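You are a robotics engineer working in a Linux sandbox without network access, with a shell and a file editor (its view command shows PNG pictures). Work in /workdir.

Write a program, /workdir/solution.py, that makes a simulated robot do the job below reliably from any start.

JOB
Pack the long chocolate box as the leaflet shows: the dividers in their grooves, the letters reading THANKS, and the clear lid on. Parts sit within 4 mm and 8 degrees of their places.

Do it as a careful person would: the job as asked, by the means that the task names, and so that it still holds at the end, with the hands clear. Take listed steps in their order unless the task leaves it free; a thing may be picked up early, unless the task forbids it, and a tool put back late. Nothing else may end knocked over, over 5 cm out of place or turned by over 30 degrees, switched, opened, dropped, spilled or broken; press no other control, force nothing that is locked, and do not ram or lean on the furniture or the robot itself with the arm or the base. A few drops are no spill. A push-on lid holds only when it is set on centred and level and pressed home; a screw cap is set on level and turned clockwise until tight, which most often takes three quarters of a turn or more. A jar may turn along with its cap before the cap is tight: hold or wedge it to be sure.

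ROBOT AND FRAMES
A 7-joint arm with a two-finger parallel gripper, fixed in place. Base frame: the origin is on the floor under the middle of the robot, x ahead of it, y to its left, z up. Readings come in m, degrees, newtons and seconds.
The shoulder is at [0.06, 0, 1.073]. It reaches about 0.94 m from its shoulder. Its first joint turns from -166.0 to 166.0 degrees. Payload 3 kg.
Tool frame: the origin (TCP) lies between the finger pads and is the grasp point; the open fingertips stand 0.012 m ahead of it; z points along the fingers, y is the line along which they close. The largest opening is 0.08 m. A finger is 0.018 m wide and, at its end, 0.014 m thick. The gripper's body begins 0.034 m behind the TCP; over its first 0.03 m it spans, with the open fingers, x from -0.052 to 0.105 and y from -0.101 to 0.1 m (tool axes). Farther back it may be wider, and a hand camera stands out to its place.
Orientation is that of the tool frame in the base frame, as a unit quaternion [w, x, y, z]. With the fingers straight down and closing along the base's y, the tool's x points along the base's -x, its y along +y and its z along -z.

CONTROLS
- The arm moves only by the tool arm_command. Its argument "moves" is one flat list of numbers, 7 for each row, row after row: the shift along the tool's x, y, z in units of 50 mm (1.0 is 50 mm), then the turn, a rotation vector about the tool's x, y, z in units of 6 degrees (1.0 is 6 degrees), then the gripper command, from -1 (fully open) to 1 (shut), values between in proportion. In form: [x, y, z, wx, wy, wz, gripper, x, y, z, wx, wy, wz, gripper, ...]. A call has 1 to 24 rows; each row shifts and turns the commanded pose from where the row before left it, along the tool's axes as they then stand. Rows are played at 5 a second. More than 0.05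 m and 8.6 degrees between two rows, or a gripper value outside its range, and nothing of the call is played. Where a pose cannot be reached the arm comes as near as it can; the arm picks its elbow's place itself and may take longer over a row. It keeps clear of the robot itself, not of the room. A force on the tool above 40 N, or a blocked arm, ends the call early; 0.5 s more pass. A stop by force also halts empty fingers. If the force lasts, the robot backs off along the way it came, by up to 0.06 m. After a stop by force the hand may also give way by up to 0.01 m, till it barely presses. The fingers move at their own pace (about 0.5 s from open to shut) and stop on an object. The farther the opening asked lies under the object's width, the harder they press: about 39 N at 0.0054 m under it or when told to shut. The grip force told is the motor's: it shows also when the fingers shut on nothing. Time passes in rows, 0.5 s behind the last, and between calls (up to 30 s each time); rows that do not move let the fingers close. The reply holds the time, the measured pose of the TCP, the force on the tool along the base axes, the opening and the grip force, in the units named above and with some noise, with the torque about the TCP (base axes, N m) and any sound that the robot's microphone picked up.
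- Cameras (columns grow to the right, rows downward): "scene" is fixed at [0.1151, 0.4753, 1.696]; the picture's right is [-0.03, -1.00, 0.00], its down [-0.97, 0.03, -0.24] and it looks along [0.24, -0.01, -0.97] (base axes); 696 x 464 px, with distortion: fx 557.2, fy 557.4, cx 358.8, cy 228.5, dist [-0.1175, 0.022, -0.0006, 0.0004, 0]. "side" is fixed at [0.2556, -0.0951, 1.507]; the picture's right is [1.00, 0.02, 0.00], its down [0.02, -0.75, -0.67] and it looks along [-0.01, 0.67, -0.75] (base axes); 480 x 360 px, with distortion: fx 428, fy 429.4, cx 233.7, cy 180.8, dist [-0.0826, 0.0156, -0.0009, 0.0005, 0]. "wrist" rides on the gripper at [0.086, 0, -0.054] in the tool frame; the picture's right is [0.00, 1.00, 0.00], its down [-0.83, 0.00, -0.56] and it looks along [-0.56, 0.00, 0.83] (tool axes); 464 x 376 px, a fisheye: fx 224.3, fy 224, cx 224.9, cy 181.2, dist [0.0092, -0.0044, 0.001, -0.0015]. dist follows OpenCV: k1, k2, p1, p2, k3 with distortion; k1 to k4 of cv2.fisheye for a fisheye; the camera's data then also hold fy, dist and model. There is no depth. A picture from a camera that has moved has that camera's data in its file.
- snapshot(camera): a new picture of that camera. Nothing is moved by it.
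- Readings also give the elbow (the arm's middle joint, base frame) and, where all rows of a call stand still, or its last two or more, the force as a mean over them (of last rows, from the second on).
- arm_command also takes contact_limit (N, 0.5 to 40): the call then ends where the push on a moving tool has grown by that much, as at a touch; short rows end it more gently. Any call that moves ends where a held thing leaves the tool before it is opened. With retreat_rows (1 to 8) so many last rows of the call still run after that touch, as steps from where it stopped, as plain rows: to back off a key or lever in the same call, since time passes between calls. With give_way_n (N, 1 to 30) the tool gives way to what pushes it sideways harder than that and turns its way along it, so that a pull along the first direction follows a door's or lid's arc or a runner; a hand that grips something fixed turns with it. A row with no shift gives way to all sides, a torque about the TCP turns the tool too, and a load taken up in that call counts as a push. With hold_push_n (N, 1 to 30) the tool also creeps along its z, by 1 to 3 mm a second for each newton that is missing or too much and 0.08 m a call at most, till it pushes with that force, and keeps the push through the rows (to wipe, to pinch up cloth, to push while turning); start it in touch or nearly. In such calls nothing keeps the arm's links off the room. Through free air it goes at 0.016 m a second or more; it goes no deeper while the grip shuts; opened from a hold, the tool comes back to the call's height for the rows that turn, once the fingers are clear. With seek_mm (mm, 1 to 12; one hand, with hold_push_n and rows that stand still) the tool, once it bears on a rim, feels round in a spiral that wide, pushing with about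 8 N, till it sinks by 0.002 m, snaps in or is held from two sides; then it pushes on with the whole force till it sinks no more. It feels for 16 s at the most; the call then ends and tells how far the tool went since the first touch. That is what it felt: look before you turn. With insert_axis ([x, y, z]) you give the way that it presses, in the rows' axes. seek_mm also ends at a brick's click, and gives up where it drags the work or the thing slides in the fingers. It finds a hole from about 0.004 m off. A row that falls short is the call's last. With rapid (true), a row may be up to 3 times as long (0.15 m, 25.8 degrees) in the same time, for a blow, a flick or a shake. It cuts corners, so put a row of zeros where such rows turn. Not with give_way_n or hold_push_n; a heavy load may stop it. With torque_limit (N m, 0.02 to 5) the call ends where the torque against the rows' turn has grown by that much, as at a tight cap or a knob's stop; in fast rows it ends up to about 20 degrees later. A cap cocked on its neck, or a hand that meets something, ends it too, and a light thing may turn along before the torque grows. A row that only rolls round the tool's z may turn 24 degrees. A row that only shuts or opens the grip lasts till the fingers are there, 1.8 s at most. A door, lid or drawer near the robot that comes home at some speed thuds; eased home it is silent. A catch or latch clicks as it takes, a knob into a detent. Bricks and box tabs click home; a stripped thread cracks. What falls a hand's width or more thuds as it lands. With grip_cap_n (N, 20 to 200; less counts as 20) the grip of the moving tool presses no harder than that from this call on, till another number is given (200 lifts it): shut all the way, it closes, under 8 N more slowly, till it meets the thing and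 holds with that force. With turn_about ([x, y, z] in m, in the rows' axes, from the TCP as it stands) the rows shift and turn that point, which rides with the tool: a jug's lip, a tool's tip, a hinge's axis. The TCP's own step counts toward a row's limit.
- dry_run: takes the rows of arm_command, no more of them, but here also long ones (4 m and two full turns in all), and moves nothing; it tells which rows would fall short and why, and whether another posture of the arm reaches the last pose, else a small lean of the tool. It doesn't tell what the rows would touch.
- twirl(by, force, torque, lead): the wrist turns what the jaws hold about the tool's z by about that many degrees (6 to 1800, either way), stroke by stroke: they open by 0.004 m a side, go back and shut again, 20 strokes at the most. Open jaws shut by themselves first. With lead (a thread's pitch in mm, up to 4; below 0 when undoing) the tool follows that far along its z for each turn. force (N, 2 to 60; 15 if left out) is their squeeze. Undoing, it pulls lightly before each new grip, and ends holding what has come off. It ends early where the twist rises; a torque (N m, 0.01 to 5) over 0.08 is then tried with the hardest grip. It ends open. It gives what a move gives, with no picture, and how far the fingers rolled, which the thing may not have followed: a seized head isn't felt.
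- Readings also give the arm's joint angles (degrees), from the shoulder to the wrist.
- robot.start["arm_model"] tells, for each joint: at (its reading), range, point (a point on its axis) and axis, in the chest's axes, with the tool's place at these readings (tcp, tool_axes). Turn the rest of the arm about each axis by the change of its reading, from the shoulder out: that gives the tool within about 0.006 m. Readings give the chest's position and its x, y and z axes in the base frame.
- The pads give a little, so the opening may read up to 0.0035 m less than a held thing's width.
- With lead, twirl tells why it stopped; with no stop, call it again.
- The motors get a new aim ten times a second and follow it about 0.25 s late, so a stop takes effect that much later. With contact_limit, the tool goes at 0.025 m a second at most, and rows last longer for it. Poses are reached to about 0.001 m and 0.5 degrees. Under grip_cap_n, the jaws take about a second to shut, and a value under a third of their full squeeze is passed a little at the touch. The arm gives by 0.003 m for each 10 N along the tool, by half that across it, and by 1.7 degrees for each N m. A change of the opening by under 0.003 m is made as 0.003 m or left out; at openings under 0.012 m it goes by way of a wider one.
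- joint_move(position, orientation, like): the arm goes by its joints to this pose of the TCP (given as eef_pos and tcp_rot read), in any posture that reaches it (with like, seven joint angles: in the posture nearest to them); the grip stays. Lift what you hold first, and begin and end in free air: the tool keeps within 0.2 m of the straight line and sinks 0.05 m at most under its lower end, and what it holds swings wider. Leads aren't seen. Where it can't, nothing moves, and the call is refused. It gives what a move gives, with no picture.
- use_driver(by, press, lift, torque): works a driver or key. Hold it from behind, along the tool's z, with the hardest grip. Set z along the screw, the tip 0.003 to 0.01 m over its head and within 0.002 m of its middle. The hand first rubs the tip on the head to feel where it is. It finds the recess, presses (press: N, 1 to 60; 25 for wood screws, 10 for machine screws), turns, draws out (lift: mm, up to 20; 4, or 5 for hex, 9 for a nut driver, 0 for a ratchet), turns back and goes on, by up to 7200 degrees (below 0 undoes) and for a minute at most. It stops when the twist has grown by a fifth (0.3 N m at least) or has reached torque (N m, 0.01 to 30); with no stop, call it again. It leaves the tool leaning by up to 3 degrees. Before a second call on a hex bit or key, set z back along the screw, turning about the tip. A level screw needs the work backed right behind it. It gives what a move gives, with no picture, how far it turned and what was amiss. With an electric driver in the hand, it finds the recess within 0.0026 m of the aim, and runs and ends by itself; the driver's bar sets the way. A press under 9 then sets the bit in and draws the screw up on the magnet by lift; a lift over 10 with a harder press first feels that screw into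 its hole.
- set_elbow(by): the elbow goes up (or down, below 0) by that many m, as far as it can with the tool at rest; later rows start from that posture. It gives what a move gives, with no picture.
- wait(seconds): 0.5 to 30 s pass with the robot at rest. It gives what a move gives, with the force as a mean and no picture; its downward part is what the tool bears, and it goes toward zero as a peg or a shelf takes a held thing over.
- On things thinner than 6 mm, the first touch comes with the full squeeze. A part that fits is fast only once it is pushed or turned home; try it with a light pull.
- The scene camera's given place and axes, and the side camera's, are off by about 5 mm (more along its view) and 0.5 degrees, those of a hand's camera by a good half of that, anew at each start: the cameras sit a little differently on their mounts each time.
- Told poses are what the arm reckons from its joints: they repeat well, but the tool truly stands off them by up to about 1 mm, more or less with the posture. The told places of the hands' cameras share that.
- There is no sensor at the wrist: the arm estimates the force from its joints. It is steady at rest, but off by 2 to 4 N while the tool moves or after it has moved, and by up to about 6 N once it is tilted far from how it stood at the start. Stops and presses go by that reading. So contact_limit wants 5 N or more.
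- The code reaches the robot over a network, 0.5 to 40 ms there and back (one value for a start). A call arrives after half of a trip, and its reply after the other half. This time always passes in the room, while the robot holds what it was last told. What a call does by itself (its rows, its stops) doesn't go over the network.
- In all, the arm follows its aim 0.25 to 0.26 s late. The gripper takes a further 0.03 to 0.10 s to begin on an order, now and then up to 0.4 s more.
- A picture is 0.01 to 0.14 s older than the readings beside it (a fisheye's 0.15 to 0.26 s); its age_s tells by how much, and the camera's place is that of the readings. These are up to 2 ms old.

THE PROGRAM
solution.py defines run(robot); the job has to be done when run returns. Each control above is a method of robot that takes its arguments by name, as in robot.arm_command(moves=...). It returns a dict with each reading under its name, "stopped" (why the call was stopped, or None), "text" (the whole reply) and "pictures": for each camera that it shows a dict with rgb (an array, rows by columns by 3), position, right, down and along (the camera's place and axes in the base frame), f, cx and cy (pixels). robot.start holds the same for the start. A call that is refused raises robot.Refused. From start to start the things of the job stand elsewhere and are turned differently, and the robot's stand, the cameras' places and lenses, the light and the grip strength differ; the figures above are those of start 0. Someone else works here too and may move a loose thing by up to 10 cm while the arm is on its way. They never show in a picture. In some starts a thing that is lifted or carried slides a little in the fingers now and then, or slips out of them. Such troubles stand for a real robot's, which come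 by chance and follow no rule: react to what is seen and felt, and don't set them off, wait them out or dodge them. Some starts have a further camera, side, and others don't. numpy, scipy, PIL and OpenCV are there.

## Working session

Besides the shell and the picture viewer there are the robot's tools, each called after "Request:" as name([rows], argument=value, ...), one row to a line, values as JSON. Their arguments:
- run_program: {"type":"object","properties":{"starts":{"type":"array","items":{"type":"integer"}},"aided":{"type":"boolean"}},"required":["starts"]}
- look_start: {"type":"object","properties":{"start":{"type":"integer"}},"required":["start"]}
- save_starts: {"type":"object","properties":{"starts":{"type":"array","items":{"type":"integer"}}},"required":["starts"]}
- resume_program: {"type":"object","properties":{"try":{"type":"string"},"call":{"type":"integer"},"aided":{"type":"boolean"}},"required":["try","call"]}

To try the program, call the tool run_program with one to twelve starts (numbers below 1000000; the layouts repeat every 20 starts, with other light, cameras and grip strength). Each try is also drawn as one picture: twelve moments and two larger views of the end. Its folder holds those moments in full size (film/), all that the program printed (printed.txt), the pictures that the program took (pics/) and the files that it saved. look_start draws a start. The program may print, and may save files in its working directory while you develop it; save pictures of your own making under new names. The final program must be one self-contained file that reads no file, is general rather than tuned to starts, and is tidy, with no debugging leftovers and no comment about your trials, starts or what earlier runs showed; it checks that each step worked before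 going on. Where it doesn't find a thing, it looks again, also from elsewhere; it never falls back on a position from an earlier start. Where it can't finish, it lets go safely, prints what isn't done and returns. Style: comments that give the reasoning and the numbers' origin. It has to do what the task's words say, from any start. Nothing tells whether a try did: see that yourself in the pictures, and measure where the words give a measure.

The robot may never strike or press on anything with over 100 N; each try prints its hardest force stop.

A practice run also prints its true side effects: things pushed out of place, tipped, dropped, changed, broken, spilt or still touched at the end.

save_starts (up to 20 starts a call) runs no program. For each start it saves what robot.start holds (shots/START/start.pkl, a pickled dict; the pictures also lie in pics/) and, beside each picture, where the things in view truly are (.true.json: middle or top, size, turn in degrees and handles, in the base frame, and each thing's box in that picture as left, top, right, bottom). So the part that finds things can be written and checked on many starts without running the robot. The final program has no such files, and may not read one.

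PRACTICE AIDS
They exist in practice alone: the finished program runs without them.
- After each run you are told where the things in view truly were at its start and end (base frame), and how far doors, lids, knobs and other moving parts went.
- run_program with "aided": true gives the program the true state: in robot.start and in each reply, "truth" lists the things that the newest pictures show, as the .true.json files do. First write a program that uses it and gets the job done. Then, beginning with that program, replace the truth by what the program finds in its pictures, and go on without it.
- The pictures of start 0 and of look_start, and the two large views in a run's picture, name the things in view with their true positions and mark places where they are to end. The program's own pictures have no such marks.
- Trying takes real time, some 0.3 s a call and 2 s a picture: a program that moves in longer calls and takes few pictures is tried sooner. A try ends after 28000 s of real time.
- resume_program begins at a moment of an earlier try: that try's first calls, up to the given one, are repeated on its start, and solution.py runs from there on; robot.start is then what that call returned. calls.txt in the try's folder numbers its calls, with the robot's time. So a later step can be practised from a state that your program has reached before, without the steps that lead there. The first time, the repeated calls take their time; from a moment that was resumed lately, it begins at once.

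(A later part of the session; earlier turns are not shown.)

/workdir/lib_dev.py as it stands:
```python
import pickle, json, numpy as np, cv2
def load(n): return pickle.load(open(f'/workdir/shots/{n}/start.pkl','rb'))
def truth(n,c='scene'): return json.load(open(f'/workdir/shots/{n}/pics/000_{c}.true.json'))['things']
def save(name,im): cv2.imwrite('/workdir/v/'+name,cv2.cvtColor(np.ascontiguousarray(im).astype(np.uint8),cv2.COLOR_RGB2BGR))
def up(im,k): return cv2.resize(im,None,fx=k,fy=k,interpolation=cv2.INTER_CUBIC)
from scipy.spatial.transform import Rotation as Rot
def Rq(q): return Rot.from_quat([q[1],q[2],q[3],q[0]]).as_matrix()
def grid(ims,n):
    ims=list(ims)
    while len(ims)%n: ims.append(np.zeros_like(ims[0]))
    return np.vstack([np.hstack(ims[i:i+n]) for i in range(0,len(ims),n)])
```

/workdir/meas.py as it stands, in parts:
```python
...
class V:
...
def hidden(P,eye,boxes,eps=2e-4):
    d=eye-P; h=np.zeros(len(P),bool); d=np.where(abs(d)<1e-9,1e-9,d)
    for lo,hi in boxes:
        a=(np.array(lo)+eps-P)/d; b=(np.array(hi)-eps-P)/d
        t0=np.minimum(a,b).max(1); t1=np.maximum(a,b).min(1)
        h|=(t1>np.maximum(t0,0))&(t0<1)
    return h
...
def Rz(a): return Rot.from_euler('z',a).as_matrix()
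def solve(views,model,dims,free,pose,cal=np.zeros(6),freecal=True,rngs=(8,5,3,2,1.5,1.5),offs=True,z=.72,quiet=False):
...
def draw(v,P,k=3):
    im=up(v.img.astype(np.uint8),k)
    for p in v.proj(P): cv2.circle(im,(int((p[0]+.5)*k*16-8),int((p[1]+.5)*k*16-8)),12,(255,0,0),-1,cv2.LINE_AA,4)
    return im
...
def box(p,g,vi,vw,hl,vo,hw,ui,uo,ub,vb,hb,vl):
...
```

View /workdir/v/a.png

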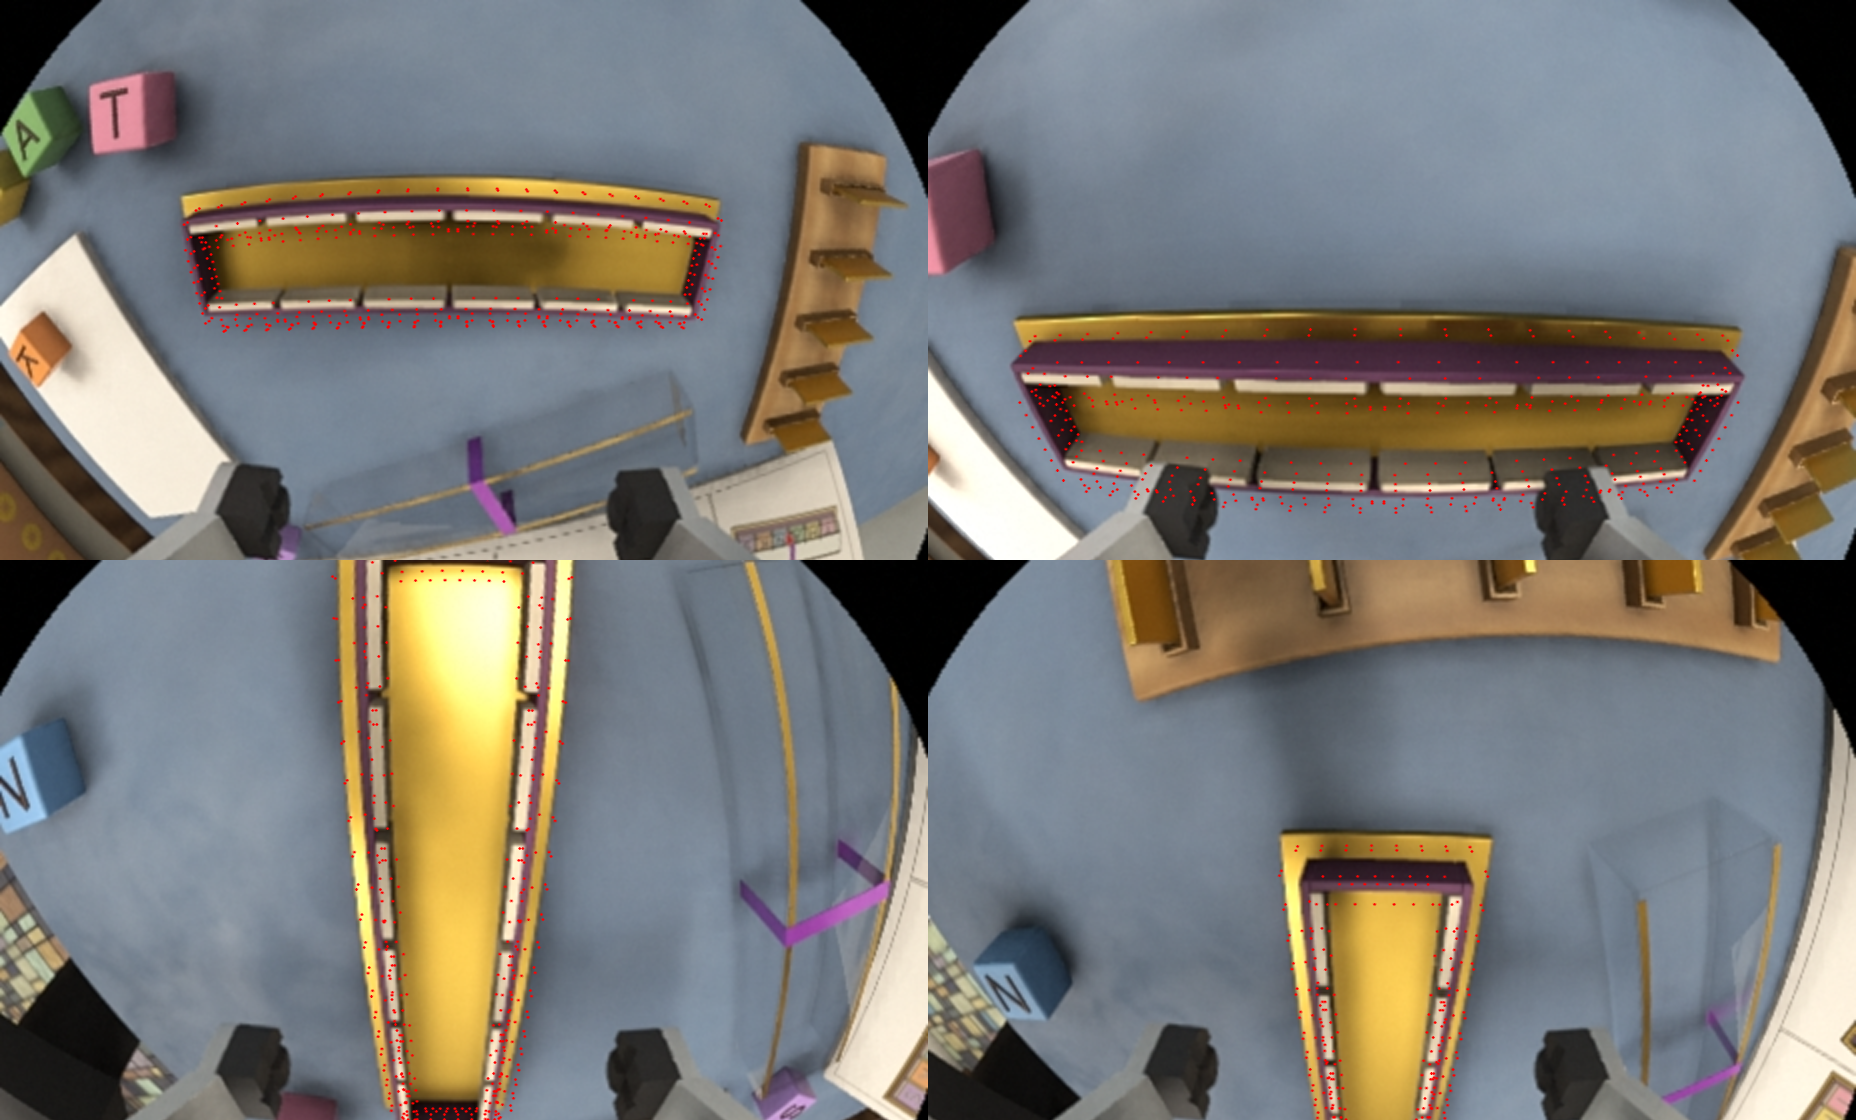

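```bash
cd /workdir; cat > m1.py <<'E'
from meas import *
L=pickle.load(open('runs/003_start0/tour.pkl','rb'))
vs=[V(l['pictures']['wrist']) for l in L]
d=dict(p=35.5,g=3.4,vi=16.3,vw=19.3,hl=17,vo=21.5,hw=18,ui=105,uo=107.5,ub=115.5,vb=29.5,hb=3,vl=19.3)
free='p g vi vw hl vo hw ui uo vb hb vl'.split()
use=[vs[i] for i in (0,1,2,3,4,5,6,7,8,9,14)]
pose,cal,d,O=solve(use,box,d,free,[.326,.519,np.radians(-64)],cal=np.array([-3,0,1,0,0,0])/1e3,rngs=(6,4,3,2,2,1.5,1.5,1.5))
(P,T,D,W,N),B=box(**d); R=Rz(pose[2]); o=np.r_[pose[:2],.72]
save('a.png',grid([draw(vs[i],(P@R.T+o)[~hidden(P,(vs[i].pos-o)@R,np.array(B)/1e3)],5)[550:1300,600:1500] for i in (1,4,7,8)],2))
E
time python3 m1.py
```

```text
rms [(305, 0.15), (277, 0.13), (280, 0.12), (168, 0.19), (162, 0.2), (176, 0.14), (282, 0.13), (190, 0.18), (80, 0.14), (282, 0.14), (242, 0.12)]
pose [0.3256 0.5188] -64.67 cal [-3.69  1.53 -1.69  7.82 -4.04 -2.16]
{'p': 35.54, 'g': 4.08, 'vi': 16.33, 'vw': 19.62, 'hl': 16.93, 'vo': 22.23, 'hw': 16.95, 'ui': 105.84, 'uo': 107.9, 'ub': 115.5, 'vb': 29.68, 'hb': 2.59, 'vl': 19.62}
[[ 1.39  1.07 -0.04  3.74  1.87  0.45]
 [-0.73  1.12  0.33  0.65 -0.46 -0.48]
 [ 0.66 -0.54  0.18 -0.17 -2.84  0.46]
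 [ 0.04 -0.17 -0.34  0.55  0.95  1.32]
 [ 0.    0.01 -0.25 -1.02  0.8   0.03]
 [ 0.36  0.06 -0.05 -0.13  0.58  0.54]
 [-0.12  0.02 -0.19  0.03  0.08  1.06]
 [-0.29 -0.02  0.51 -2.95  1.08 -5.09]
 [-0.71  0.06  0.19 -0.27  0.38 -0.94]
 [ 0.38 -0.11 -0.58 -0.81 -4.21 -1.01]
 [-0.47 -1.02  0.2   1.59 -6.29  0.22]]
real	0m15.474s
user	0m18.280s
sys	0m0.365s
```

View /workdir/v/a.png

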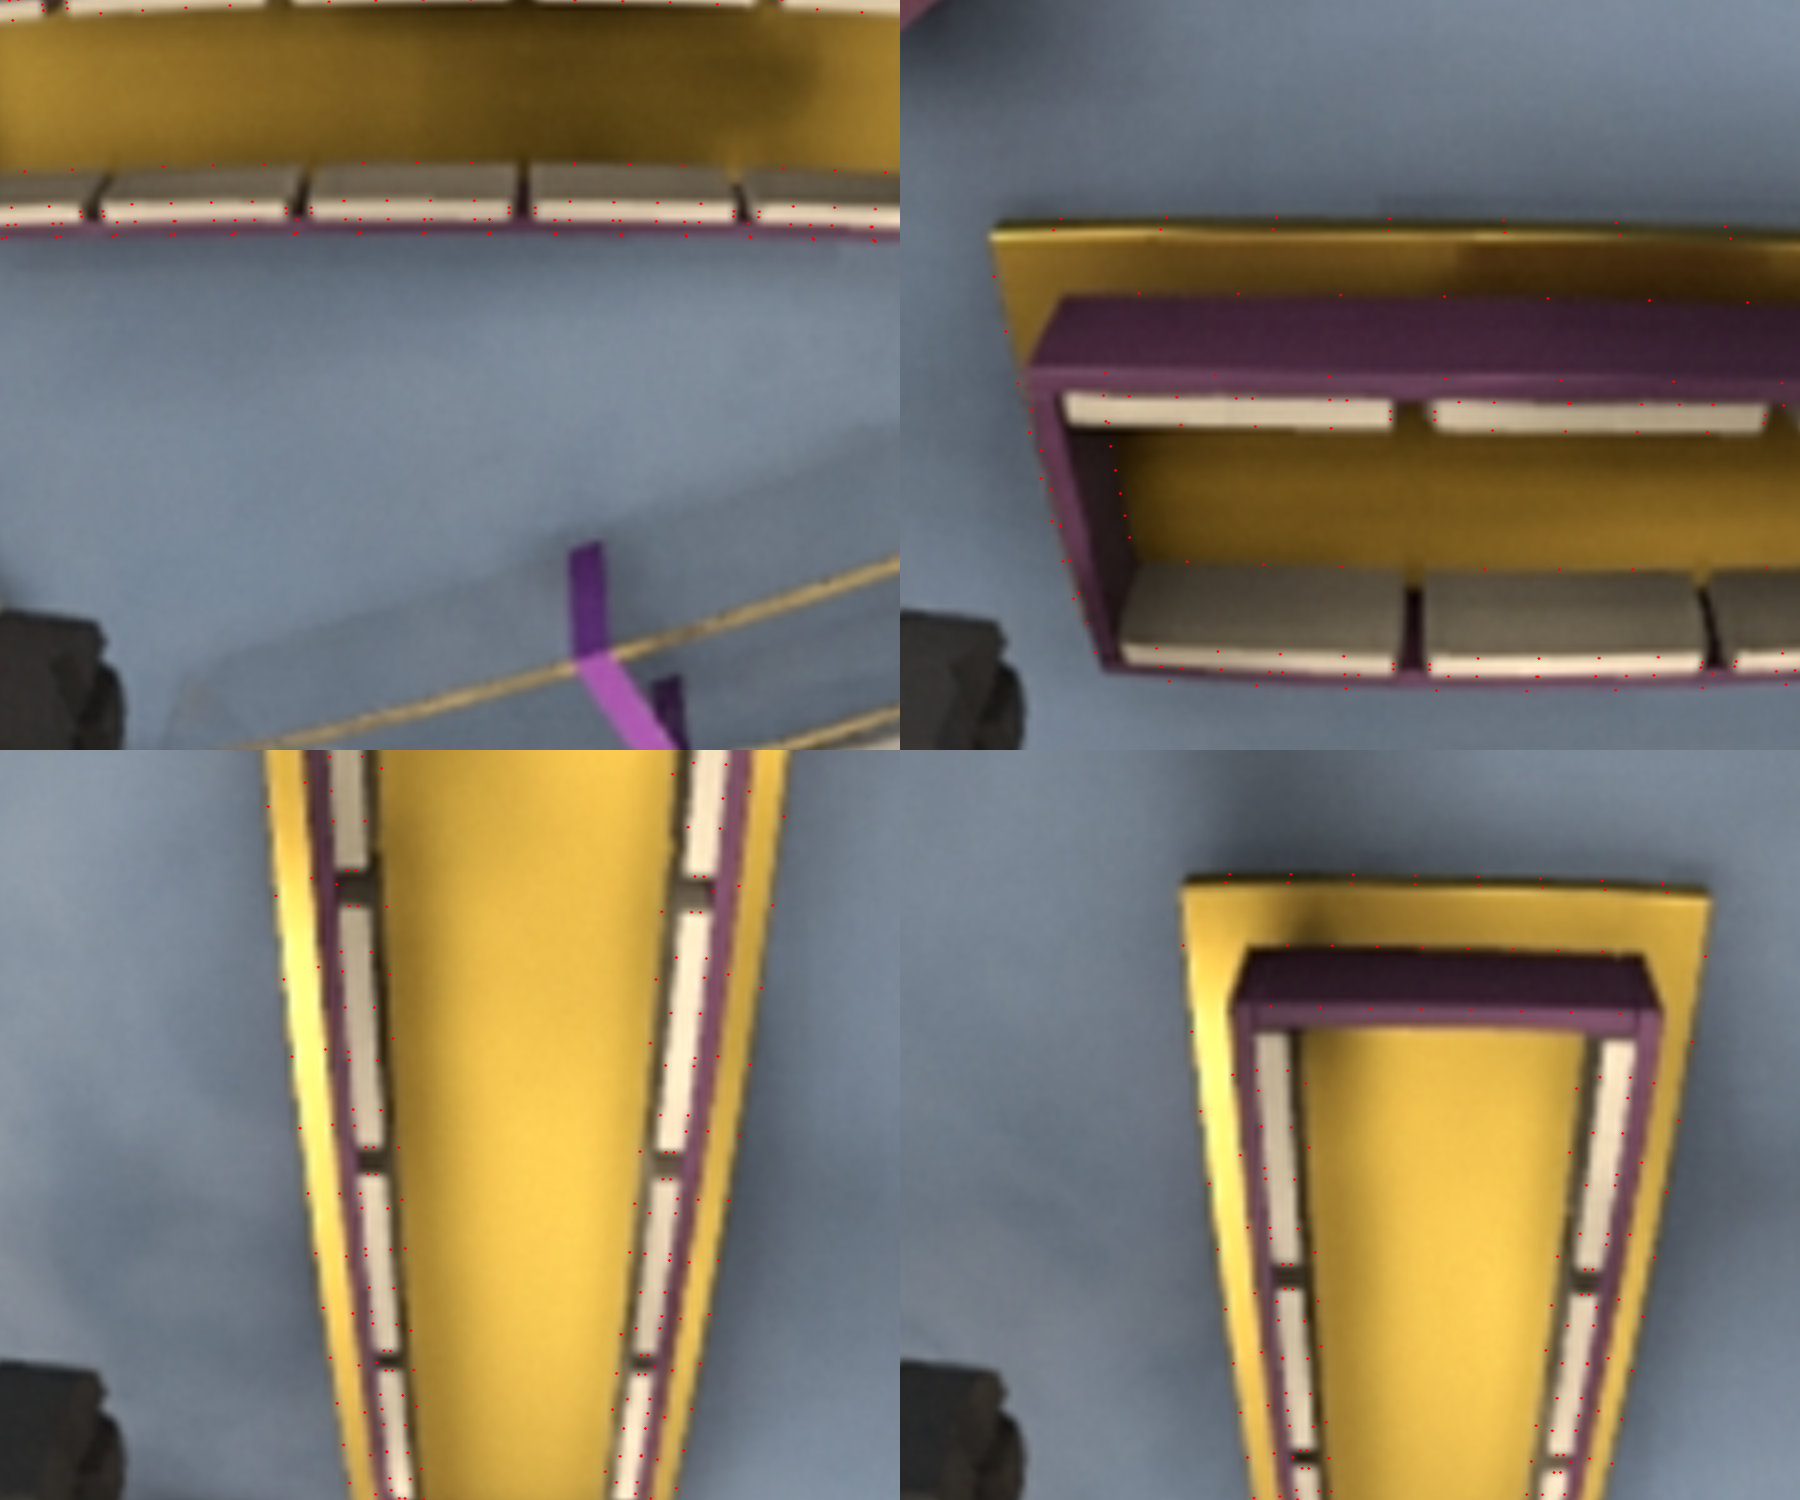

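```bash
cd /workdir; cat > solution.py <<'E'
import numpy as np, pickle, time
from scipy.spatial.transform import Rotation as Rot
def Rq(q): return Rot.from_quat([q[1],q[2],q[3],q[0]]).as_matrix()
def down(yaw,pitch=0):
    c,s=np.cos(np.radians(yaw)),np.sin(np.radians(yaw))
    R=np.array([[c,s,0],[s,-c,0],[0,0,-1.]]).T
    return R@Rot.from_euler('y',pitch,degrees=True).as_matrix()
def run(robot):
    S={'r':robot.start}
    def show(tag,r,p,R):
        S['r']=r
        print(tag,((np.array(r['eef_pos'])-p)*1e3).round(1),np.degrees(Rot.from_matrix(R.T@Rq(r['tcp_rot'])).as_rotvec()).round(2),r['force'],r['time_s'],r['stopped'],r['grip_width'],r['joint angles'][:4])
    def go(p,R,g=-1,tail=0,ease=False,**k):
        r=S['r']; p0=np.array(r['eef_pos']); R0=Rq(r['tcp_rot'])
        rv=Rot.from_matrix(R0.T@R).as_rotvec(); d=np.array(p)-p0
        n=int(max(1,np.ceil(np.linalg.norm(d)/.045),np.ceil(np.degrees(np.linalg.norm(rv))/8)))
        rows=[]
        for i in range(n):
            Ri=R0@Rot.from_rotvec(rv*i/n).as_matrix()
            rows.append(list(Ri.T@d/n/.05)+list(np.degrees(rv)/n/6)+[g])
        rows+=[[0]*6+[g]]*tail
        for i in range(0,len(rows),24):
            r=robot.arm_command(moves=[float(x) for w in rows[i:i+24] for x in w],**k)
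        show('go',r,p,R)
    p=np.array([.33,.45,.85]);R=down(180)
    go(p,R)
    for i in range(3): show('wait',robot.wait(seconds=.5),p,R)
    for i in range(3): show('zero',robot.arm_command(moves=[0]*6+[-1]),p,R)
    for d in [.2,.2,.2,.2,.5,.5,-.3,-.3,-.3,1,-1,2,-2]:
        p=p+R[:,1]*d/1e3; show(f'y{d}',robot.arm_command(moves=[0,d/50,0,0,0,0,-1]),p,R)
    for d in [.3,.3,.3,-.3,-.3,-.3,1,-1]:
        p=p+R[:,0]*d/1e3; show(f'x{d}',robot.arm_command(moves=[d/50,0,0,0,0,0,-1]+[0,0,0,0,0,0,-1]*2),p,R)
    for d in [10,10,-20]:
        p=p+R[:,2]*d/1e3; show(f'z{d}',robot.arm_command(moves=[0,0,d/50/4,0,0,0,-1]*4+[0,0,0,0,0,0,-1]*2),p,R)
    for d in [10,10,-20]:
        p=p+R[:,2]*d/1e3; show(f'zc{d}',robot.arm_command(moves=[0,0,d/50,0,0,0,-1],contact_limit=6),p,R)
    p=np.array([.2,.6,.85]); R=down(200)
    go(p,R,tail=3)
    for i in range(2): show('wait',robot.wait(seconds=1),p,R)
    go(p,R,tail=3);go(p,R,tail=3)
    for g in (0,.5,.7,.8,.9,1,.9,.8,.7): show(f'g{g}',robot.arm_command(moves=[0]*6+[g]),p,R)
    p=np.array([.06,.78,.8]); R=down(270)
    go(p,R); 
    for r_ in (.79,.8,.81,.82):
        p=np.array([.06,r_,.76]); go(p,R,tail=2); print(S['r']['text'].split('\n')[-1])
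    go(np.array([.06,.7,.8]),R)
    print(robot.dry_run(moves=[0,0,0,0,0,20,-1])['text'])
    print(robot.dry_run(moves=[0,0,0,0,0,-20,-1])['text'])
    print(robot.dry_run(moves=[0,0,0,0,0,-2,-1])['text'])
    print(S['r']['text'])
E
```

```text
(no output)
```

Request:
run_program(starts=[0])

```text
start 0: the program ran to its end; ended at 62 s after 57 calls; force stops 0; side effects: none; picture: runs/004_start0/film.png
truly, at the start (base frame, m): long chocolate box middle [0.326, 0.519, 0.729], turned -64.0 degrees; card divider middle [0.198, 0.667, 0.743], turned -55.0 degrees; card divider middle [0.228, 0.687, 0.743], turned -55.0 degrees; card divider middle [0.257, 0.708, 0.743], turned -55.0 degrees; card divider middle [0.287, 0.728, 0.743], turned -55.0 degrees; card divider middle [0.316, 0.749, 0.743], turned -55.0 degrees; pink letter chocolate middle [0.316, 0.373, 0.732], turned 110.0 degrees; yellow letter chocolate middle [0.376, 0.279, 0.732], turned 66.0 degrees; green letter chocolate middle [0.336, 0.316, 0.732], turned 141.0 degrees; blue letter chocolate middle [0.167, 0.514, 0.732], turned 32.0 degrees; orange letter chocolate middle [0.463, 0.32, 0.74], turned 57.0 degrees; purple letter chocolate middle [0.57, 0.499, 0.732], turned -90.0 degrees; clear chocolate box lid middle [0.433, 0.598, 0.736], turned -39.0 degrees
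truly, at the end (base frame, m): long chocolate box middle [0.326, 0.519, 0.729], turned -64.0 degrees; card divider middle [0.198, 0.667, 0.743], turned -55.0 degrees; card divider middle [0.228, 0.687, 0.743], turned -55.0 degrees; card divider middle [0.257, 0.708, 0.743], turned -55.0 degrees; card divider middle [0.287, 0.728, 0.743], turned -55.0 degrees; card divider middle [0.316, 0.749, 0.743], turned -55.0 degrees; pink letter chocolate middle [0.316, 0.373, 0.732], turned 110.0 degrees; yellow letter chocolate middle [0.376, 0.279, 0.732], turned 66.0 degrees; green letter chocolate middle [0.336, 0.316, 0.732], turned 141.0 degrees; blue letter chocolate middle [0.167, 0.514, 0.732], turned 32.0 degrees; orange letter chocolate middle [0.463, 0.32, 0.74], turned 57.0 degrees; purple letter chocolate middle [0.57, 0.499, 0.732], turned -90.0 degrees; clear chocolate box lid middle [0.433, 0.598, 0.736], turned -39.0 degrees; divider rack middle [0.257, 0.708, 0.729], turned -55.0 degrees; peach wrapping sheet middle [-0.279, 0.562, 0.62], its own corners [[-0.456, 0.562, 0.62], [-0.279, 0.385, 0.62], [-0.103, 0.562, 0.62], [-0.279, 0.739, 0.62]], 100% lying open; top small-parts cabinet drawer middle [-0.221, 0.504, 0.537], slid to 0.0 (shut 0.0, open 0.315)
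truly, parts that move: top small-parts cabinet drawer slides from 0 (shut) to 315 (open) mm: 0 at the start, 0 to 0 on the way, 0 at the end
3, -1.1, 0.5] 42.1 None 0.08 [58.9, 31.0, 18.5, 112.1]
go [-0.4  0.3  0.6] [-0.32 -0.17 -0.04] [-0.5, -0.9, 0.0] 43.4 None 0.08 [58.9, 30.7, 18.6, 112.6]
go [ 0.4 -0.5 -0.5] [ 0.23  0.04 -0.04] [0.3, -0.9, -0.5] 44.8 None 0.08 [58.9, 30.8, 18.5, 112.3]
g0 [ 0.4 -0.5 -0.4] [ 0.23  0.04 -0.04] [0.3, -0.8, -0.5] 45.7 None 0.04 [58.9, 30.8, 18.5, 112.3]
g0.5 [ 0.4 -0.5 -0.4] [ 0.23  0.04 -0.04] [0.2, -1.0, -0.5] 46.6 None 0.02 [58.9, 30.8, 18.5, 112.3]
g0.7 [ 0.4 -0.5 -0.5] [ 0.23  0.04 -0.04] [0.2, -0.9, -0.5] 47.4 None 0.012 [58.9, 30.8, 18.5, 112.3]
g0.8 [ 0.4 -0.5 -0.5] [ 0.23  0.04 -0.04] [0.2, -0.9, -0.6] 48.6 None 0.0081 [58.9, 30.8, 18.5, 112.3]
g0.9 [ 0.4 -0.5 -0.5] [ 0.23  0.04 -0.04] [0.3, -0.9, -0.5] 49.9 None 0.0046 [58.9, 30.8, 18.5, 112.3]
g1 [ 0.4 -0.5 -0.5] [ 0.23  0.04 -0.04] [0.3, -0.9, -0.5] 50.8 None 0.0 [58.9, 30.8, 18.5, 112.3]
g0.9 [ 0.4 -0.5 -0.5] [ 0.23  0.04 -0.04] [0.3, -0.8, -0.6] 51.8 None 0.004 [58.9, 30.8, 18.5, 112.3]
g0.8 [ 0.4 -0.5 -0.5] [ 0.23  0.04 -0.04] [0.2, -0.9, -0.5] 53.0 None 0.0081 [58.9, 30.8, 18.5, 112.3]
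g0.7 [ 0.4 -0.5 -0.5] [ 0.23  0.04 -0.04] [0.2, -0.8, -0.5] 53.8 None 0.012 [58.9, 30.8, 18.5, 112.3]
go [0.3 0.6 0.2] [-0.08 -0.08 -0.  ] [-0.2, -0.6, -0.6] 56.1 None 0.08 [75.3, 68.0, 27.1, 55.6]
go [-0.1 -0.9  0.6] [-0.08 -0.24  0.16] [0.3, -0.4, -1.1] 57.2 None 0.08 [78.1, 75.8, 25.8, 46.1]
chest axes: [[1.0, 0.0, 0.0], [0.0, 1.0, 0.0], [0.0, 0.0, 1.0]]
go [ 0.7 -1.9  0.2] [-0.08  0.24 -0.16] [0.9, 0.8, -1.3] 58.5 None 0.08 [83.6, 85.2, 23.4, 26.3]
chest axes: [[1.0, 0.0, 0.0], [0.0, 1.0, 0.0], [0.0, 0.0, 1.0]]
go [  0.7 -11.9   0.3] [-0.08  0.24 -0.16] [0.9, 0.8, -1.3] 59.3 None 0.08 [83.6, 85.2, 23.4, 26.4]
chest axes: [[1.0, 0.0, 0.0], [0.0, 1.0, 0.0], [0.0, 0.0, 1.0]]
go [  0.7 -21.9   0.2] [-0.08  0.24 -0.16] [0.9, 0.9, -1.3] 60.0 None 0.08 [83.6, 85.2, 23.4, 26.3]
chest axes: [[1.0, 0.0, 0.0], [0.0, 1.0, 0.0], [0.0, 0.0, 1.0]]
go [-1.   0.4 -0.7] [ 0.32 -0.    0.16] [0.1, 0.9, -2.0] 62.4 None 0.08 [69.2, 51.0, 25.4, 88.1]
every row is in reach
every row is in reach
every row is in reach
time_s: 62.4
eef_pos: [0.059, 0.7004, 0.7993]
tcp_rot: [0.002, -0.706, 0.708, -0.002]
force: [0.1, 0.9, -2.0]
moment: [-0.13, -0.01, -0.01]
grip_width: 0.08
gripper_force: 0.1
joint angles: [69.2, 51.0, 25.4, 88.1, -27.5, 47.2, 15.4]
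elbow: [0.1309, 0.286, 1.214]
joints allow a turn about the tool's z of: [140.0, -240.0]
chest position: [0.0, 0.0002, 1.073]
chest axes: [[1.0, 0.0, 0.0], [0.0, 1.0, 0.0], [0.0, 0.0, 1.0]]
```

```bash
cd /workdir; cat $(ls -d runs/* | tail -1)/printed.txt
```

```text
go [-0.2  0.2  0.4] [ 0.  0. -0.] [-0.4, 0.5, 0.9] 3.2 None 0.08 [45.1, 18.1, 13.3, 132.4]
wait [-0.2  0.1  0.5] [ 0.  0. -0.] [-0.4, 0.4, 1.0] 4.2 None 0.08 [45.1, 18.1, 13.3, 132.4]
wait [-0.2  0.1  0.4] [ 0.  0. -0.] [-0.4, 0.5, 1.0] 5.2 None 0.08 [45.1, 18.1, 13.3, 132.4]
wait [-0.2  0.1  0.4] [ 0.  0. -0.] [-0.5, 0.4, 1.0] 6.3 None 0.08 [45.1, 18.1, 13.3, 132.4]
zero [-0.1  0.1  0.4] [ 0.  0. -0.] [-0.5, 0.5, 1.1] 7.8 None 0.08 [45.1, 18.1, 13.3, 132.4]
zero [-0.1  0.1  0.4] [ 0.  0. -0.] [-0.3, 0.4, 1.1] 8.5 None 0.08 [45.1, 18.1, 13.3, 132.4]
zero [-0.1  0.1  0.4] [ 0.  0. -0.] [-0.4, 0.5, 1.0] 9.2 None 0.08 [45.1, 18.1, 13.3, 132.4]
y0.2 [-0.2 -0.1  0.4] [ 0.  0. -0.] [-0.4, 0.4, 1.0] 10.0 None 0.08 [45.1, 18.1, 13.3, 132.4]
y0.2 [-0.1 -0.3  0.4] [ 0.  0. -0.] [-0.3, 0.4, 1.0] 10.7 None 0.08 [45.1, 18.1, 13.3, 132.4]
y0.2 [-0.2 -0.5  0.4] [ 0.  0. -0.] [-0.4, 0.5, 1.1] 11.5 None 0.08 [45.1, 18.1, 13.3, 132.4]
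y0.2 [-0.2 -0.7  0.4] [ 0.  0. -0.] [-0.3, 0.5, 1.1] 12.2 None 0.08 [45.1, 18.1, 13.3, 132.4]
y0.5 [-0.1 -0.2  0.8] [ 0.  0. -0.] [0.1, -0.8, 0.7] 13.0 None 0.08 [45.1, 18.2, 13.3, 132.3]
y0.5 [-0.1 -0.8  0.7] [ 0.  0. -0.] [0.0, -0.7, 0.7] 13.7 None 0.08 [45.1, 18.2, 13.3, 132.3]
y-0.3 [-0.1 -0.5  0.7] [ 0.  0. -0.] [0.1, -0.8, 0.7] 14.4 None 0.08 [45.1, 18.2, 13.3, 132.3]
y-0.3 [-0.1 -0.2  0.7] [ 0.  0. -0.] [0.1, -0.7, 0.7] 15.2 None 0.08 [45.1, 18.2, 13.3, 132.3]
y-0.3 [-0.1  0.1  0.7] [ 0.  0. -0.] [0.0, -0.8, 0.6] 15.9 None 0.08 [45.1, 18.2, 13.3, 132.3]
y1 [0.1 0.4 0.8] [ 0.  0. -0.] [-0.1, -0.4, -1.5] 16.7 None 0.08 [45.2, 18.3, 13.3, 132.1]
y-1 [0.  0.2 0.6] [ 0.  0. -0.] [1.0, -1.1, -1.2] 17.4 None 0.08 [45.1, 18.2, 13.3, 132.3]
y2 [0.2 0.1 0. ] [ 0.  0. -0.] [-0.2, -2.3, -0.8] 18.2 None 0.08 [45.2, 18.5, 13.3, 131.9]
y-2 [-0.1 -0.2 -0.3] [ 0.  0. -0.] [0.9, -0.3, -2.6] 18.9 None 0.08 [45.1, 18.3, 13.3, 132.3]
x0.3 [ 0.2 -0.1 -0.2] [ 0.  0. -0.] [0.9, -0.3, -2.6] 20.1 None 0.08 [45.1, 18.3, 13.3, 132.3]
x0.3 [ 0.5 -0.1 -0.2] [ 0.  0. -0.] [0.9, -0.4, -2.6] 21.2 None 0.08 [45.1, 18.3, 13.3, 132.3]
x0.3 [-0.2 -0.1 -0.1] [ 0.  0. -0.] [0.4, -1.0, -0.8] 22.3 None 0.08 [45.2, 18.2, 13.3, 132.4]
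x-0.3 [-0.5 -0.1 -0.2] [ 0.  0. -0.] [0.5, -0.9, -0.9] 23.5 None 0.08 [45.2, 18.2, 13.3, 132.4]
x-0.3 [ 0.5  0.  -0.1] [ 0.  0. -0.] [0.0, 0.4, -0.5] 24.6 None 0.08 [45.1, 18.3, 13.3, 132.3]
x-0.3 [ 0.2  0.  -0.1] [ 0.  0. -0.] [0.0, 0.4, -0.6] 25.8 None 0.08 [45.1, 18.3, 13.3, 132.3]
x1 [0.1 0.  0.1] [ 0.  0. -0.] [0.1, 1.0, -1.1] 26.9 None 0.08 [45.2, 18.2, 13.3, 132.4]
x-1 [ 0.1  0.2 -0.2] [ 0.  0. -0.] [0.2, 0.5, -0.6] 28.1 None 0.08 [45.1, 18.3, 13.3, 132.3]
z10 [ 0.1 -0.1  0.2] [ 0.  0. -0.] [1.0, 0.5, 0.6] 29.8 None 0.08 [45.4, 19.6, 12.9, 132.2]
z10 [ 0.3 -0.1  0.2] [ 0.  0. -0.] [0.5, 1.3, 1.8] 31.5 None 0.08 [45.7, 21.0, 12.4, 132.0]
z-20 [ 0.2 -0.4  0.4] [ 0.  0. -0.] [-0.8, -0.4, -0.7] 33.3 None 0.08 [45.1, 18.2, 13.3, 132.3]
zc10 [ 0.2 -0.2  0.5] [ 0.  0. -0.] [-1.0, 0.4, 2.1] 34.2 None 0.08 [45.4, 19.6, 12.9, 132.2]
zc10 [0.1 0.  0.5] [ 0.  0. -0.] [-0.9, 1.4, 1.6] 35.2 None 0.08 [45.7, 21.0, 12.5, 132.0]
zc-20 [-0.1 -0.5 -0.5] [ 0.  0. -0.] [0.2, -0.6, -1.1] 36.9 stopped in row 1: the force on the tool changed by as much as was asked; the commanded pose now lies on the row's line, as far along as the tool got 0.08 [45.1, 18.3, 13.3, 132.3]
go [ 0.5  0.4 -0.5] [ 0.23  0.04 -0.04] [0.3, -1.1, 0.4] 39.0 None 0.08 [58.9, 31.0, 18.5, 112.1]
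wait [ 0.5  0.3 -0.5] [ 0.23  0.04 -0.04] [0.3, -1.2, 0.4] 40.5 None 0.08 [58.9, 31.0, 18.5, 112.1]
wait [ 0.5  0.3 -0.4] [ 0.23  0.04 -0.04] [0.3, -1.1, 0.5] 42.1 None 0.08 [58.9, 31.0, 18.5, 112.1]
go [-0.4  0.3  0.6] [-0.32 -0.17 -0.04] [-0.5, -0.9, 0.0] 43.4 None 0.08 [58.9, 30.7, 18.6, 112.6]
go [ 0.4 -0.5 -0.5] [ 0.23  0.04 -0.04] [0.3, -0.9, -0.5] 44.8 None 0.08 [58.9, 30.8, 18.5, 112.3]
g0 [ 0.4 -0.5 -0.4] [ 0.23  0.04 -0.04] [0.3, -0.8, -0.5] 45.7 None 0.04 [58.9, 30.8, 18.5, 112.3]
g0.5 [ 0.4 -0.5 -0.4] [ 0.23  0.04 -0.04] [0.2, -1.0, -0.5] 46.6 None 0.02 [58.9, 30.8, 18.5, 112.3]
g0.7 [ 0.4 -0.5 -0.5] [ 0.23  0.04 -0.04] [0.2, -0.9, -0.5] 47.4 None 0.012 [58.9, 30.8, 18.5, 112.3]
g0.8 [ 0.4 -0.5 -0.5] [ 0.23  0.04 -0.04] [0.2, -0.9, -0.6] 48.6 None 0.0081 [58.9, 30.8, 18.5, 112.3]
g0.9 [ 0.4 -0.5 -0.5] [ 0.23  0.04 -0.04] [0.3, -0.9, -0.5] 49.9 None 0.0046 [58.9, 30.8, 18.5, 112.3]
g1 [ 0.4 -0.5 -0.5] [ 0.23  0.04 -0.04] [0.3, -0.9, -0.5] 50.8 None 0.0 [58.9, 30.8, 18.5, 112.3]
g0.9 [ 0.4 -0.5 -0.5] [ 0.23  0.04 -0.04] [0.3, -0.8, -0.6] 51.8 None 0.004 [58.9, 30.8, 18.5, 112.3]
g0.8 [ 0.4 -0.5 -0.5] [ 0.23  0.04 -0.04] [0.2, -0.9, -0.5] 53.0 None 0.0081 [58.9, 30.8, 18.5, 112.3]
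g0.7 [ 0.4 -0.5 -0.5] [ 0.23  0.04 -0.04] [0.2, -0.8, -0.5] 53.8 None 0.012 [58.9, 30.8, 18.5, 112.3]
go [0.3 0.6 0.2] [-0.08 -0.08 -0.  ] [-0.2, -0.6, -0.6] 56.1 None 0.08 [75.3, 68.0, 27.1, 55.6]
go [-0.1 -0.9  0.6] [-0.08 -0.24  0.16] [0.3, -0.4, -1.1] 57.2 None 0.08 [78.1, 75.8, 25.8, 46.1]
chest axes: [[1.0, 0.0, 0.0], [0.0, 1.0, 0.0], [0.0, 0.0, 1.0]]
go [ 0.7 -1.9  0.2] [-0.08  0.24 -0.16] [0.9, 0.8, -1.3] 58.5 None 0.08 [83.6, 85.2, 23.4, 26.3]
chest axes: [[1.0, 0.0, 0.0], [0.0, 1.0, 0.0], [0.0, 0.0, 1.0]]
go [  0.7 -11.9   0.3] [-0.08  0.24 -0.16] [0.9, 0.8, -1.3] 59.3 None 0.08 [83.6, 85.2, 23.4, 26.4]
chest axes: [[1.0, 0.0, 0.0], [0.0, 1.0, 0.0], [0.0, 0.0, 1.0]]
go [  0.7 -21.9   0.2] [-0.08  0.24 -0.16] [0.9, 0.9, -1.3] 60.0 None 0.08 [83.6, 85.2, 23.4, 26.3]
chest axes: [[1.0, 0.0, 0.0], [0.0, 1.0, 0.0], [0.0, 0.0, 1.0]]
go [-1.   0.4 -0.7] [ 0.32 -0.    0.16] [0.1, 0.9, -2.0] 62.4 None 0.08 [69.2, 51.0, 25.4, 88.1]
every row is in reach
every row is in reach
every row is in reach
time_s: 62.4
eef_pos: [0.059, 0.7004, 0.7993]
tcp_rot: [0.002, -0.706, 0.708, -0.002]
force: [0.1, 0.9, -2.0]
moment: [-0.13, -0.01, -0.01]
grip_width: 0.08
gripper_force: 0.1
joint angles: [69.2, 51.0, 25.4, 88.1, -27.5, 47.2, 15.4]
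elbow: [0.1309, 0.286, 1.214]
joints allow a turn about the tool's z of: [140.0, -240.0]
chest position: [0.0, 0.0002, 1.073]
chest axes: [[1.0, 0.0, 0.0], [0.0, 1.0, 0.0], [0.0, 0.0, 1.0]]
```

```bash
cd /workdir; cat > solution.py <<'E'
import numpy as np, pickle, time
from scipy.spatial.transform import Rotation as Rot
def Rq(q): return Rot.from_quat([q[1],q[2],q[3],q[0]]).as_matrix()
def down(yaw,pitch=0):
    c,s=np.cos(np.radians(yaw)),np.sin(np.radians(yaw))
    R=np.array([[c,s,0],[s,-c,0],[0,0,-1.]]).T
    return R@Rot.from_euler('y',pitch,degrees=True).as_matrix()
def run(robot):
    S={'r':robot.start,'p':np.array(robot.start['eef_pos']),'R':Rq(robot.start['tcp_rot']),'w':80}; log={}
    def go(p,R=None,w=None,step=.045,**k):
        p0,R0=S['p'],S['R']; R=R0 if R is None else R; w=S['w'] if w is None else w; g=1-w/40
        rv=Rot.from_matrix(R0.T@R).as_rotvec(); d=np.array(p)-p0
        n=int(max(1,np.ceil(np.linalg.norm(d)/step),np.ceil(np.degrees(np.linalg.norm(rv))/8)))
        rows=[]
        for i in range(n):
            Ri=R0@Rot.from_rotvec(rv*i/n).as_matrix()
            rows.append(list(Ri.T@d/n/.05)+list(np.degrees(rv)/n/6)+[g])
        rows+=[[0]*6+[g]]*2
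        for i in range(0,len(rows),24):
            S['r']=r=robot.arm_command(moves=[float(x) for w in rows[i:i+24] for x in w],**k)
        S.update(p=np.array(p),R=R,w=w)
        print('go',((r['eef_pos']-S['p'])*1e3).round(1),r['stopped'],r['force'],r['grip_width'],r['gripper_force'])
        if r['stopped']: S['p']=np.array(r['eef_pos']); print(r['text'])
    def snap(tag,c='wrist'):
        r=robot.snapshot(camera=c); log.setdefault(tag,[]).append(dict(r['pictures'][c],w=S['r']['grip_width'])); return r
    T={t['name'].split()[0]:t for t in robot.start['truth']}
    def look(tag,c,yaw,h,pitch=0,back=0):
        R=down(yaw,pitch); p=np.array([c[0],c[1],.72+h])-R[:,0]*back
        go(p,R); snap(tag)
    dirv=lambda y:np.array([np.cos(np.radians(y)),np.sin(np.radians(y)),0])
    b=np.array(T['long']['centre']); y=T['long']['yaw']%360
    for yaw,h,bk,pi in ((y-180+10,.1,.04,0),(y-135,.08,.03,0),(y-90,.12,.06,0),(y-90,.05,0,0),(y-90,.05,0,20),(y-45,.08,.03,0),(y,.1,.04,0),(y+60,.1,.05,0),(y-45,.1,0,0)):
        look('box',b,yaw,h,pi,bk)
    c=np.mean([t['centre'] for t in robot.start['truth'] if t['name']=='card divider'],0)
    look('rack',c,215,.1,0,.02)
    for yaw,h,bk in ((215,.06,0),(170,.06,.02),(125,.06,0),(125,.06,.05),(125,.1,.05)):
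        look('rack',c,yaw,h,0,bk)
    d=[t['centre'] for t in robot.start['truth'] if t['name']=='card divider'][0]
    go([d[0],d[1],.79],down(125),w=16); snap('div'); go([d[0],d[1],.753],step=.015); snap('div')
    go(S['p'],w=0,grip_cap_n=20); snap('div'); go(S['p']+[0,0,.03],step=.015); snap('div')
    go([.2,.62,.8],down(170)); snap('div');snap('div','scene');snap('div','side')
    g=b+dirv(y)*-.071
    go([g[0],g[1],.79],down(y-90)); snap('div'); go([g[0],g[1],.766]); snap('div'); go([g[0],g[1],.79]);go([.2,.62,.8],down(170))
    go([d[0],d[1],.79],down(125)); go([d[0],d[1],.754],step=.005,contact_limit=10); go(S['p'],w=16); go([d[0],d[1],.82],step=.02)
    go([.05,.62,.8],down(200),w=80); snap('fing')
    for w in (60,40,16,0): go(S['p'],w=w); snap('fing')
    go(S['p'],w=80)
    l=T['clear']['centre']
    for yaw,h,bk in ((231,.14,.0),(231,.1,-.02),(190,.14,0),(270,.14,0)): look('lid',l,yaw,h,0,bk)
    for n in 'purple orange yellow green pink blue'.split():
        c=T[n]['centre']
        look(n,c,215,.13,0,.07); look(n,c,215,.07,0,.05) if n!='purple' else look(n,c,215,.1,0,.03); look(n,c,180,.09,0,.0)
    R=down(T['blue']['yaw']+180); go([c[0],c[1],.79],R,w=44); go([c[0],c[1],.747],step=.015); snap('held'); go(S['p'],w=0); snap('held')
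    go(S['p']+[0,0,.04],step=.015); snap('held')
    g=b+dirv(y)*.01775
    go([g[0],g[1],.79],down(y)); snap('held'); go([g[0],g[1],.767]); snap('held'); go([g[0],g[1],.79]);
    go([c[0],c[1],.79],R); go([c[0],c[1],.747],step=.015); go(S['p'],w=44); go([c[0],c[1],.82],step=.02)
    go([.05,.62,.78],down(200),w=0)
    go([.05,.62,.74]);
    for z in np.arange(.735,.7275,-.001): go([.05,.62,z])
    go([.05,.62,.8])
    pickle.dump(log,open('tour.pkl','wb'))
E
```

```text
(no output)
```

Request:
run_program(starts=[0], aided=true)

```text
start 0: the program ran to its end; ended at 142 s after 134 calls; force stops 0; side effects: none; picture: runs/005_start0/film.png
truly, at the start (base frame, m): long chocolate box middle [0.326, 0.519, 0.729], turned -64.0 degrees; card divider middle [0.198, 0.667, 0.743], turned -55.0 degrees; card divider middle [0.228, 0.687, 0.743], turned -55.0 degrees; card divider middle [0.257, 0.708, 0.743], turned -55.0 degrees; card divider middle [0.287, 0.728, 0.743], turned -55.0 degrees; card divider middle [0.316, 0.749, 0.743], turned -55.0 degrees; pink letter chocolate middle [0.316, 0.373, 0.732], turned 110.0 degrees; yellow letter chocolate middle [0.376, 0.279, 0.732], turned 66.0 degrees; green letter chocolate middle [0.336, 0.316, 0.732], turned 141.0 degrees; blue letter chocolate middle [0.167, 0.514, 0.732], turned 32.0 degrees; orange letter chocolate middle [0.463, 0.32, 0.74], turned 57.0 degrees; purple letter chocolate middle [0.57, 0.499, 0.732], turned -90.0 degrees; clear chocolate box lid middle [0.433, 0.598, 0.736], turned -39.0 degrees
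truly, at the end (base frame, m): long chocolate box middle [0.326, 0.519, 0.729], turned -64.0 degrees; card divider middle [0.198, 0.667, 0.743], turned -55.0 degrees; card divider middle [0.228, 0.687, 0.743], turned -55.0 degrees; card divider middle [0.257, 0.708, 0.743], turned -55.0 degrees; card divider middle [0.287, 0.728, 0.743], turned -55.0 degrees; card divider middle [0.316, 0.749, 0.743], turned -55.0 degrees; pink letter chocolate middle [0.316, 0.373, 0.732], turned 110.0 degrees; yellow letter chocolate middle [0.376, 0.279, 0.732], turned 66.0 degrees; green letter chocolate middle [0.336, 0.316, 0.732], turned 141.0 degrees; blue letter chocolate middle [0.167, 0.514, 0.732], turned 32.0 degrees; orange letter chocolate middle [0.463, 0.32, 0.74], turned 57.0 degrees; purple letter chocolate middle [0.57, 0.499, 0.732], turned -90.0 degrees; clear chocolate box lid middle [0.433, 0.598, 0.736], turned -39.0 degrees; divider rack middle [0.257, 0.708, 0.729], turned -55.0 degrees; peach wrapping sheet middle [-0.279, 0.562, 0.62], its own corners [[-0.456, 0.562, 0.62], [-0.279, 0.385, 0.62], [-0.103, 0.562, 0.62], [-0.279, 0.739, 0.62]], 100% lying open; top small-parts cabinet drawer middle [-0.221, 0.504, 0.537], slid to 0.0 (shut 0.0, open 0.315)
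truly, parts that move: top small-parts cabinet drawer slides from 0 (shut) to 315 (open) mm: 0 at the start, 0 to 0 on the way, 0 at the end
one [-1.0, -0.2, -0.6] 0.04 0.1
go [ 0.2 -0.5 -0.6] None [-1.1, -0.3, -0.7] 0.0161 0.0
go [ 0.2 -0.5 -0.6] None [-1.3, -0.1, -0.6] 0.0 0.1
go [ 0.2 -0.6 -0.6] None [-1.2, -0.1, -0.7] 0.08 0.1
go [ 0.3 -0.9 -0.3] None [-0.7, -1.8, -0.6] 0.08 0.1
go [ 0.4 -0.3 -0.5] None [-0.5, -0.4, -0.1] 0.08 0.0
go [ 0.7 -1.  -0.4] None [-0.2, -2.0, 1.1] 0.08 0.0
go [ 0.3 -1.1  0. ] None [0.8, 0.0, 1.0] 0.08 0.0
go [-0.1 -1.3 -0.2] None [-2.0, 0.5, 0.1] 0.08 0.0
go [ 0.1 -0.8  0.6] None [0.2, -0.7, 0.4] 0.08 0.1
go [ 0.3 -1.   0.1] None [0.0, 1.0, -0.2] 0.08 0.0
go [ 0.2 -1.3  0.4] None [-0.6, 0.2, -2.4] 0.08 0.0
go [ 0.2 -1.   0.1] None [0.6, 0.5, 0.3] 0.08 0.0
go [ 0.2 -1.3  0.3] None [0.7, -0.3, -1.0] 0.08 0.0
go [ 0.8 -0.9  0.5] None [-1.9, -0.3, -0.4] 0.08 0.1
go [ 0.2 -1.1  0.2] None [0.0, 0.0, 0.2] 0.08 0.0
go [ 0.  -0.7  0.2] None [0.7, 0.0, -2.2] 0.08 0.0
go [-0.  -1.   0.2] None [-0.4, -0.1, -0.9] 0.08 0.0
go [ 0.  -0.7  0.3] None [-0.1, -0.6, 0.1] 0.08 0.0
go [ 0.7 -0.8  0.2] None [1.3, -0.7, -1.0] 0.08 0.0
go [ 0.8 -0.6 -0.3] None [2.2, -0.8, 1.3] 0.08 0.0
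go [ 0.6 -1.1  0.2] None [-0.5, -0.1, -0.4] 0.08 0.0
go [ 0.4 -1.2  0.3] None [0.6, -0.9, 0.2] 0.08 0.1
go [ 0.6 -0.9  0. ] None [-1.3, 1.5, -0.4] 0.08 0.1
go [ 1.3 -1.1  0.3] None [-0.4, 0.0, -1.7] 0.08 0.1
go [ 0.7 -0.6  0. ] None [-0.5, -0.4, -0.7] 0.08 0.1
go [ 1.1 -0.8 -0.1] None [-0.5, -0.7, -0.5] 0.0463 0.1
go [ 0.5 -0.6  0.5] None [-0.8, 0.7, -0.6] 0.0433 0.1
go [ 0.5 -0.7  0.5] None [-0.8, 0.5, -0.6] 0.0291 18.3
go [ 0.8 -0.4  0. ] None [0.1, 0.1, -1.5] 0.0291 18.1
go [ 0.9 -0.9 -0.1] None [-0.1, 0.5, -0.9] 0.0291 18.5
go [ 0.7 -1.2  0.4] None [0.0, -1.6, -1.6] 0.0291 18.4
go [ 0.8 -0.7  0.2] None [-2.1, -0.5, -1.1] 0.0291 18.4
go [ 0.7 -0.9  0.6] None [-0.9, 1.9, 0.8] 0.0291 18.0
go [ 0.7 -0.7  0.6] None [-1.0, 0.2, 0.3] 0.0291 18.8
go [ 0.7 -0.7  0.6] None [-0.9, 0.2, 0.6] 0.0441 0.1
go [ 0.6 -0.7  0.4] None [1.8, 0.2, 0.5] 0.0441 0.1
go [ 0.4 -0.6  0.2] None [0.3, -0.4, -0.5] 0.0042 0.0
go [ 0.8 -0.7  0.4] None [2.3, -0.4, 0.1] 0.0 21.0
go [ 0.7 -0.6  0.5] None [-1.6, -1.7, 0.8] 0.0 21.9
go [ 1.  -0.7  0.6] None [-0.8, 0.3, -0.4] 0.0 21.0
go [ 0.8 -0.7  0.4] None [-0.8, 1.1, -1.5] 0.0 21.7
go [ 0.6 -0.5  0.5] None [-0.1, 1.0, -1.4] 0.0 21.8
go [ 0.5 -0.4  1.1] None [-0.2, 0.8, 0.9] 0.0 21.8
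go [ 0.5 -0.4  2.1] None [-0.3, -0.7, 4.4] 0.0 21.2
go [ 0.5 -0.4  3.1] None [-0.3, -1.9, 6.6] 0.0 21.4
go [ 0.5 -0.4  4.1] None [-0.2, -2.9, 8.7] 0.0 20.9
go [ 0.8 -1.2  0.1] None [-0.5, -1.5, -0.1] 0.0 21.3
```

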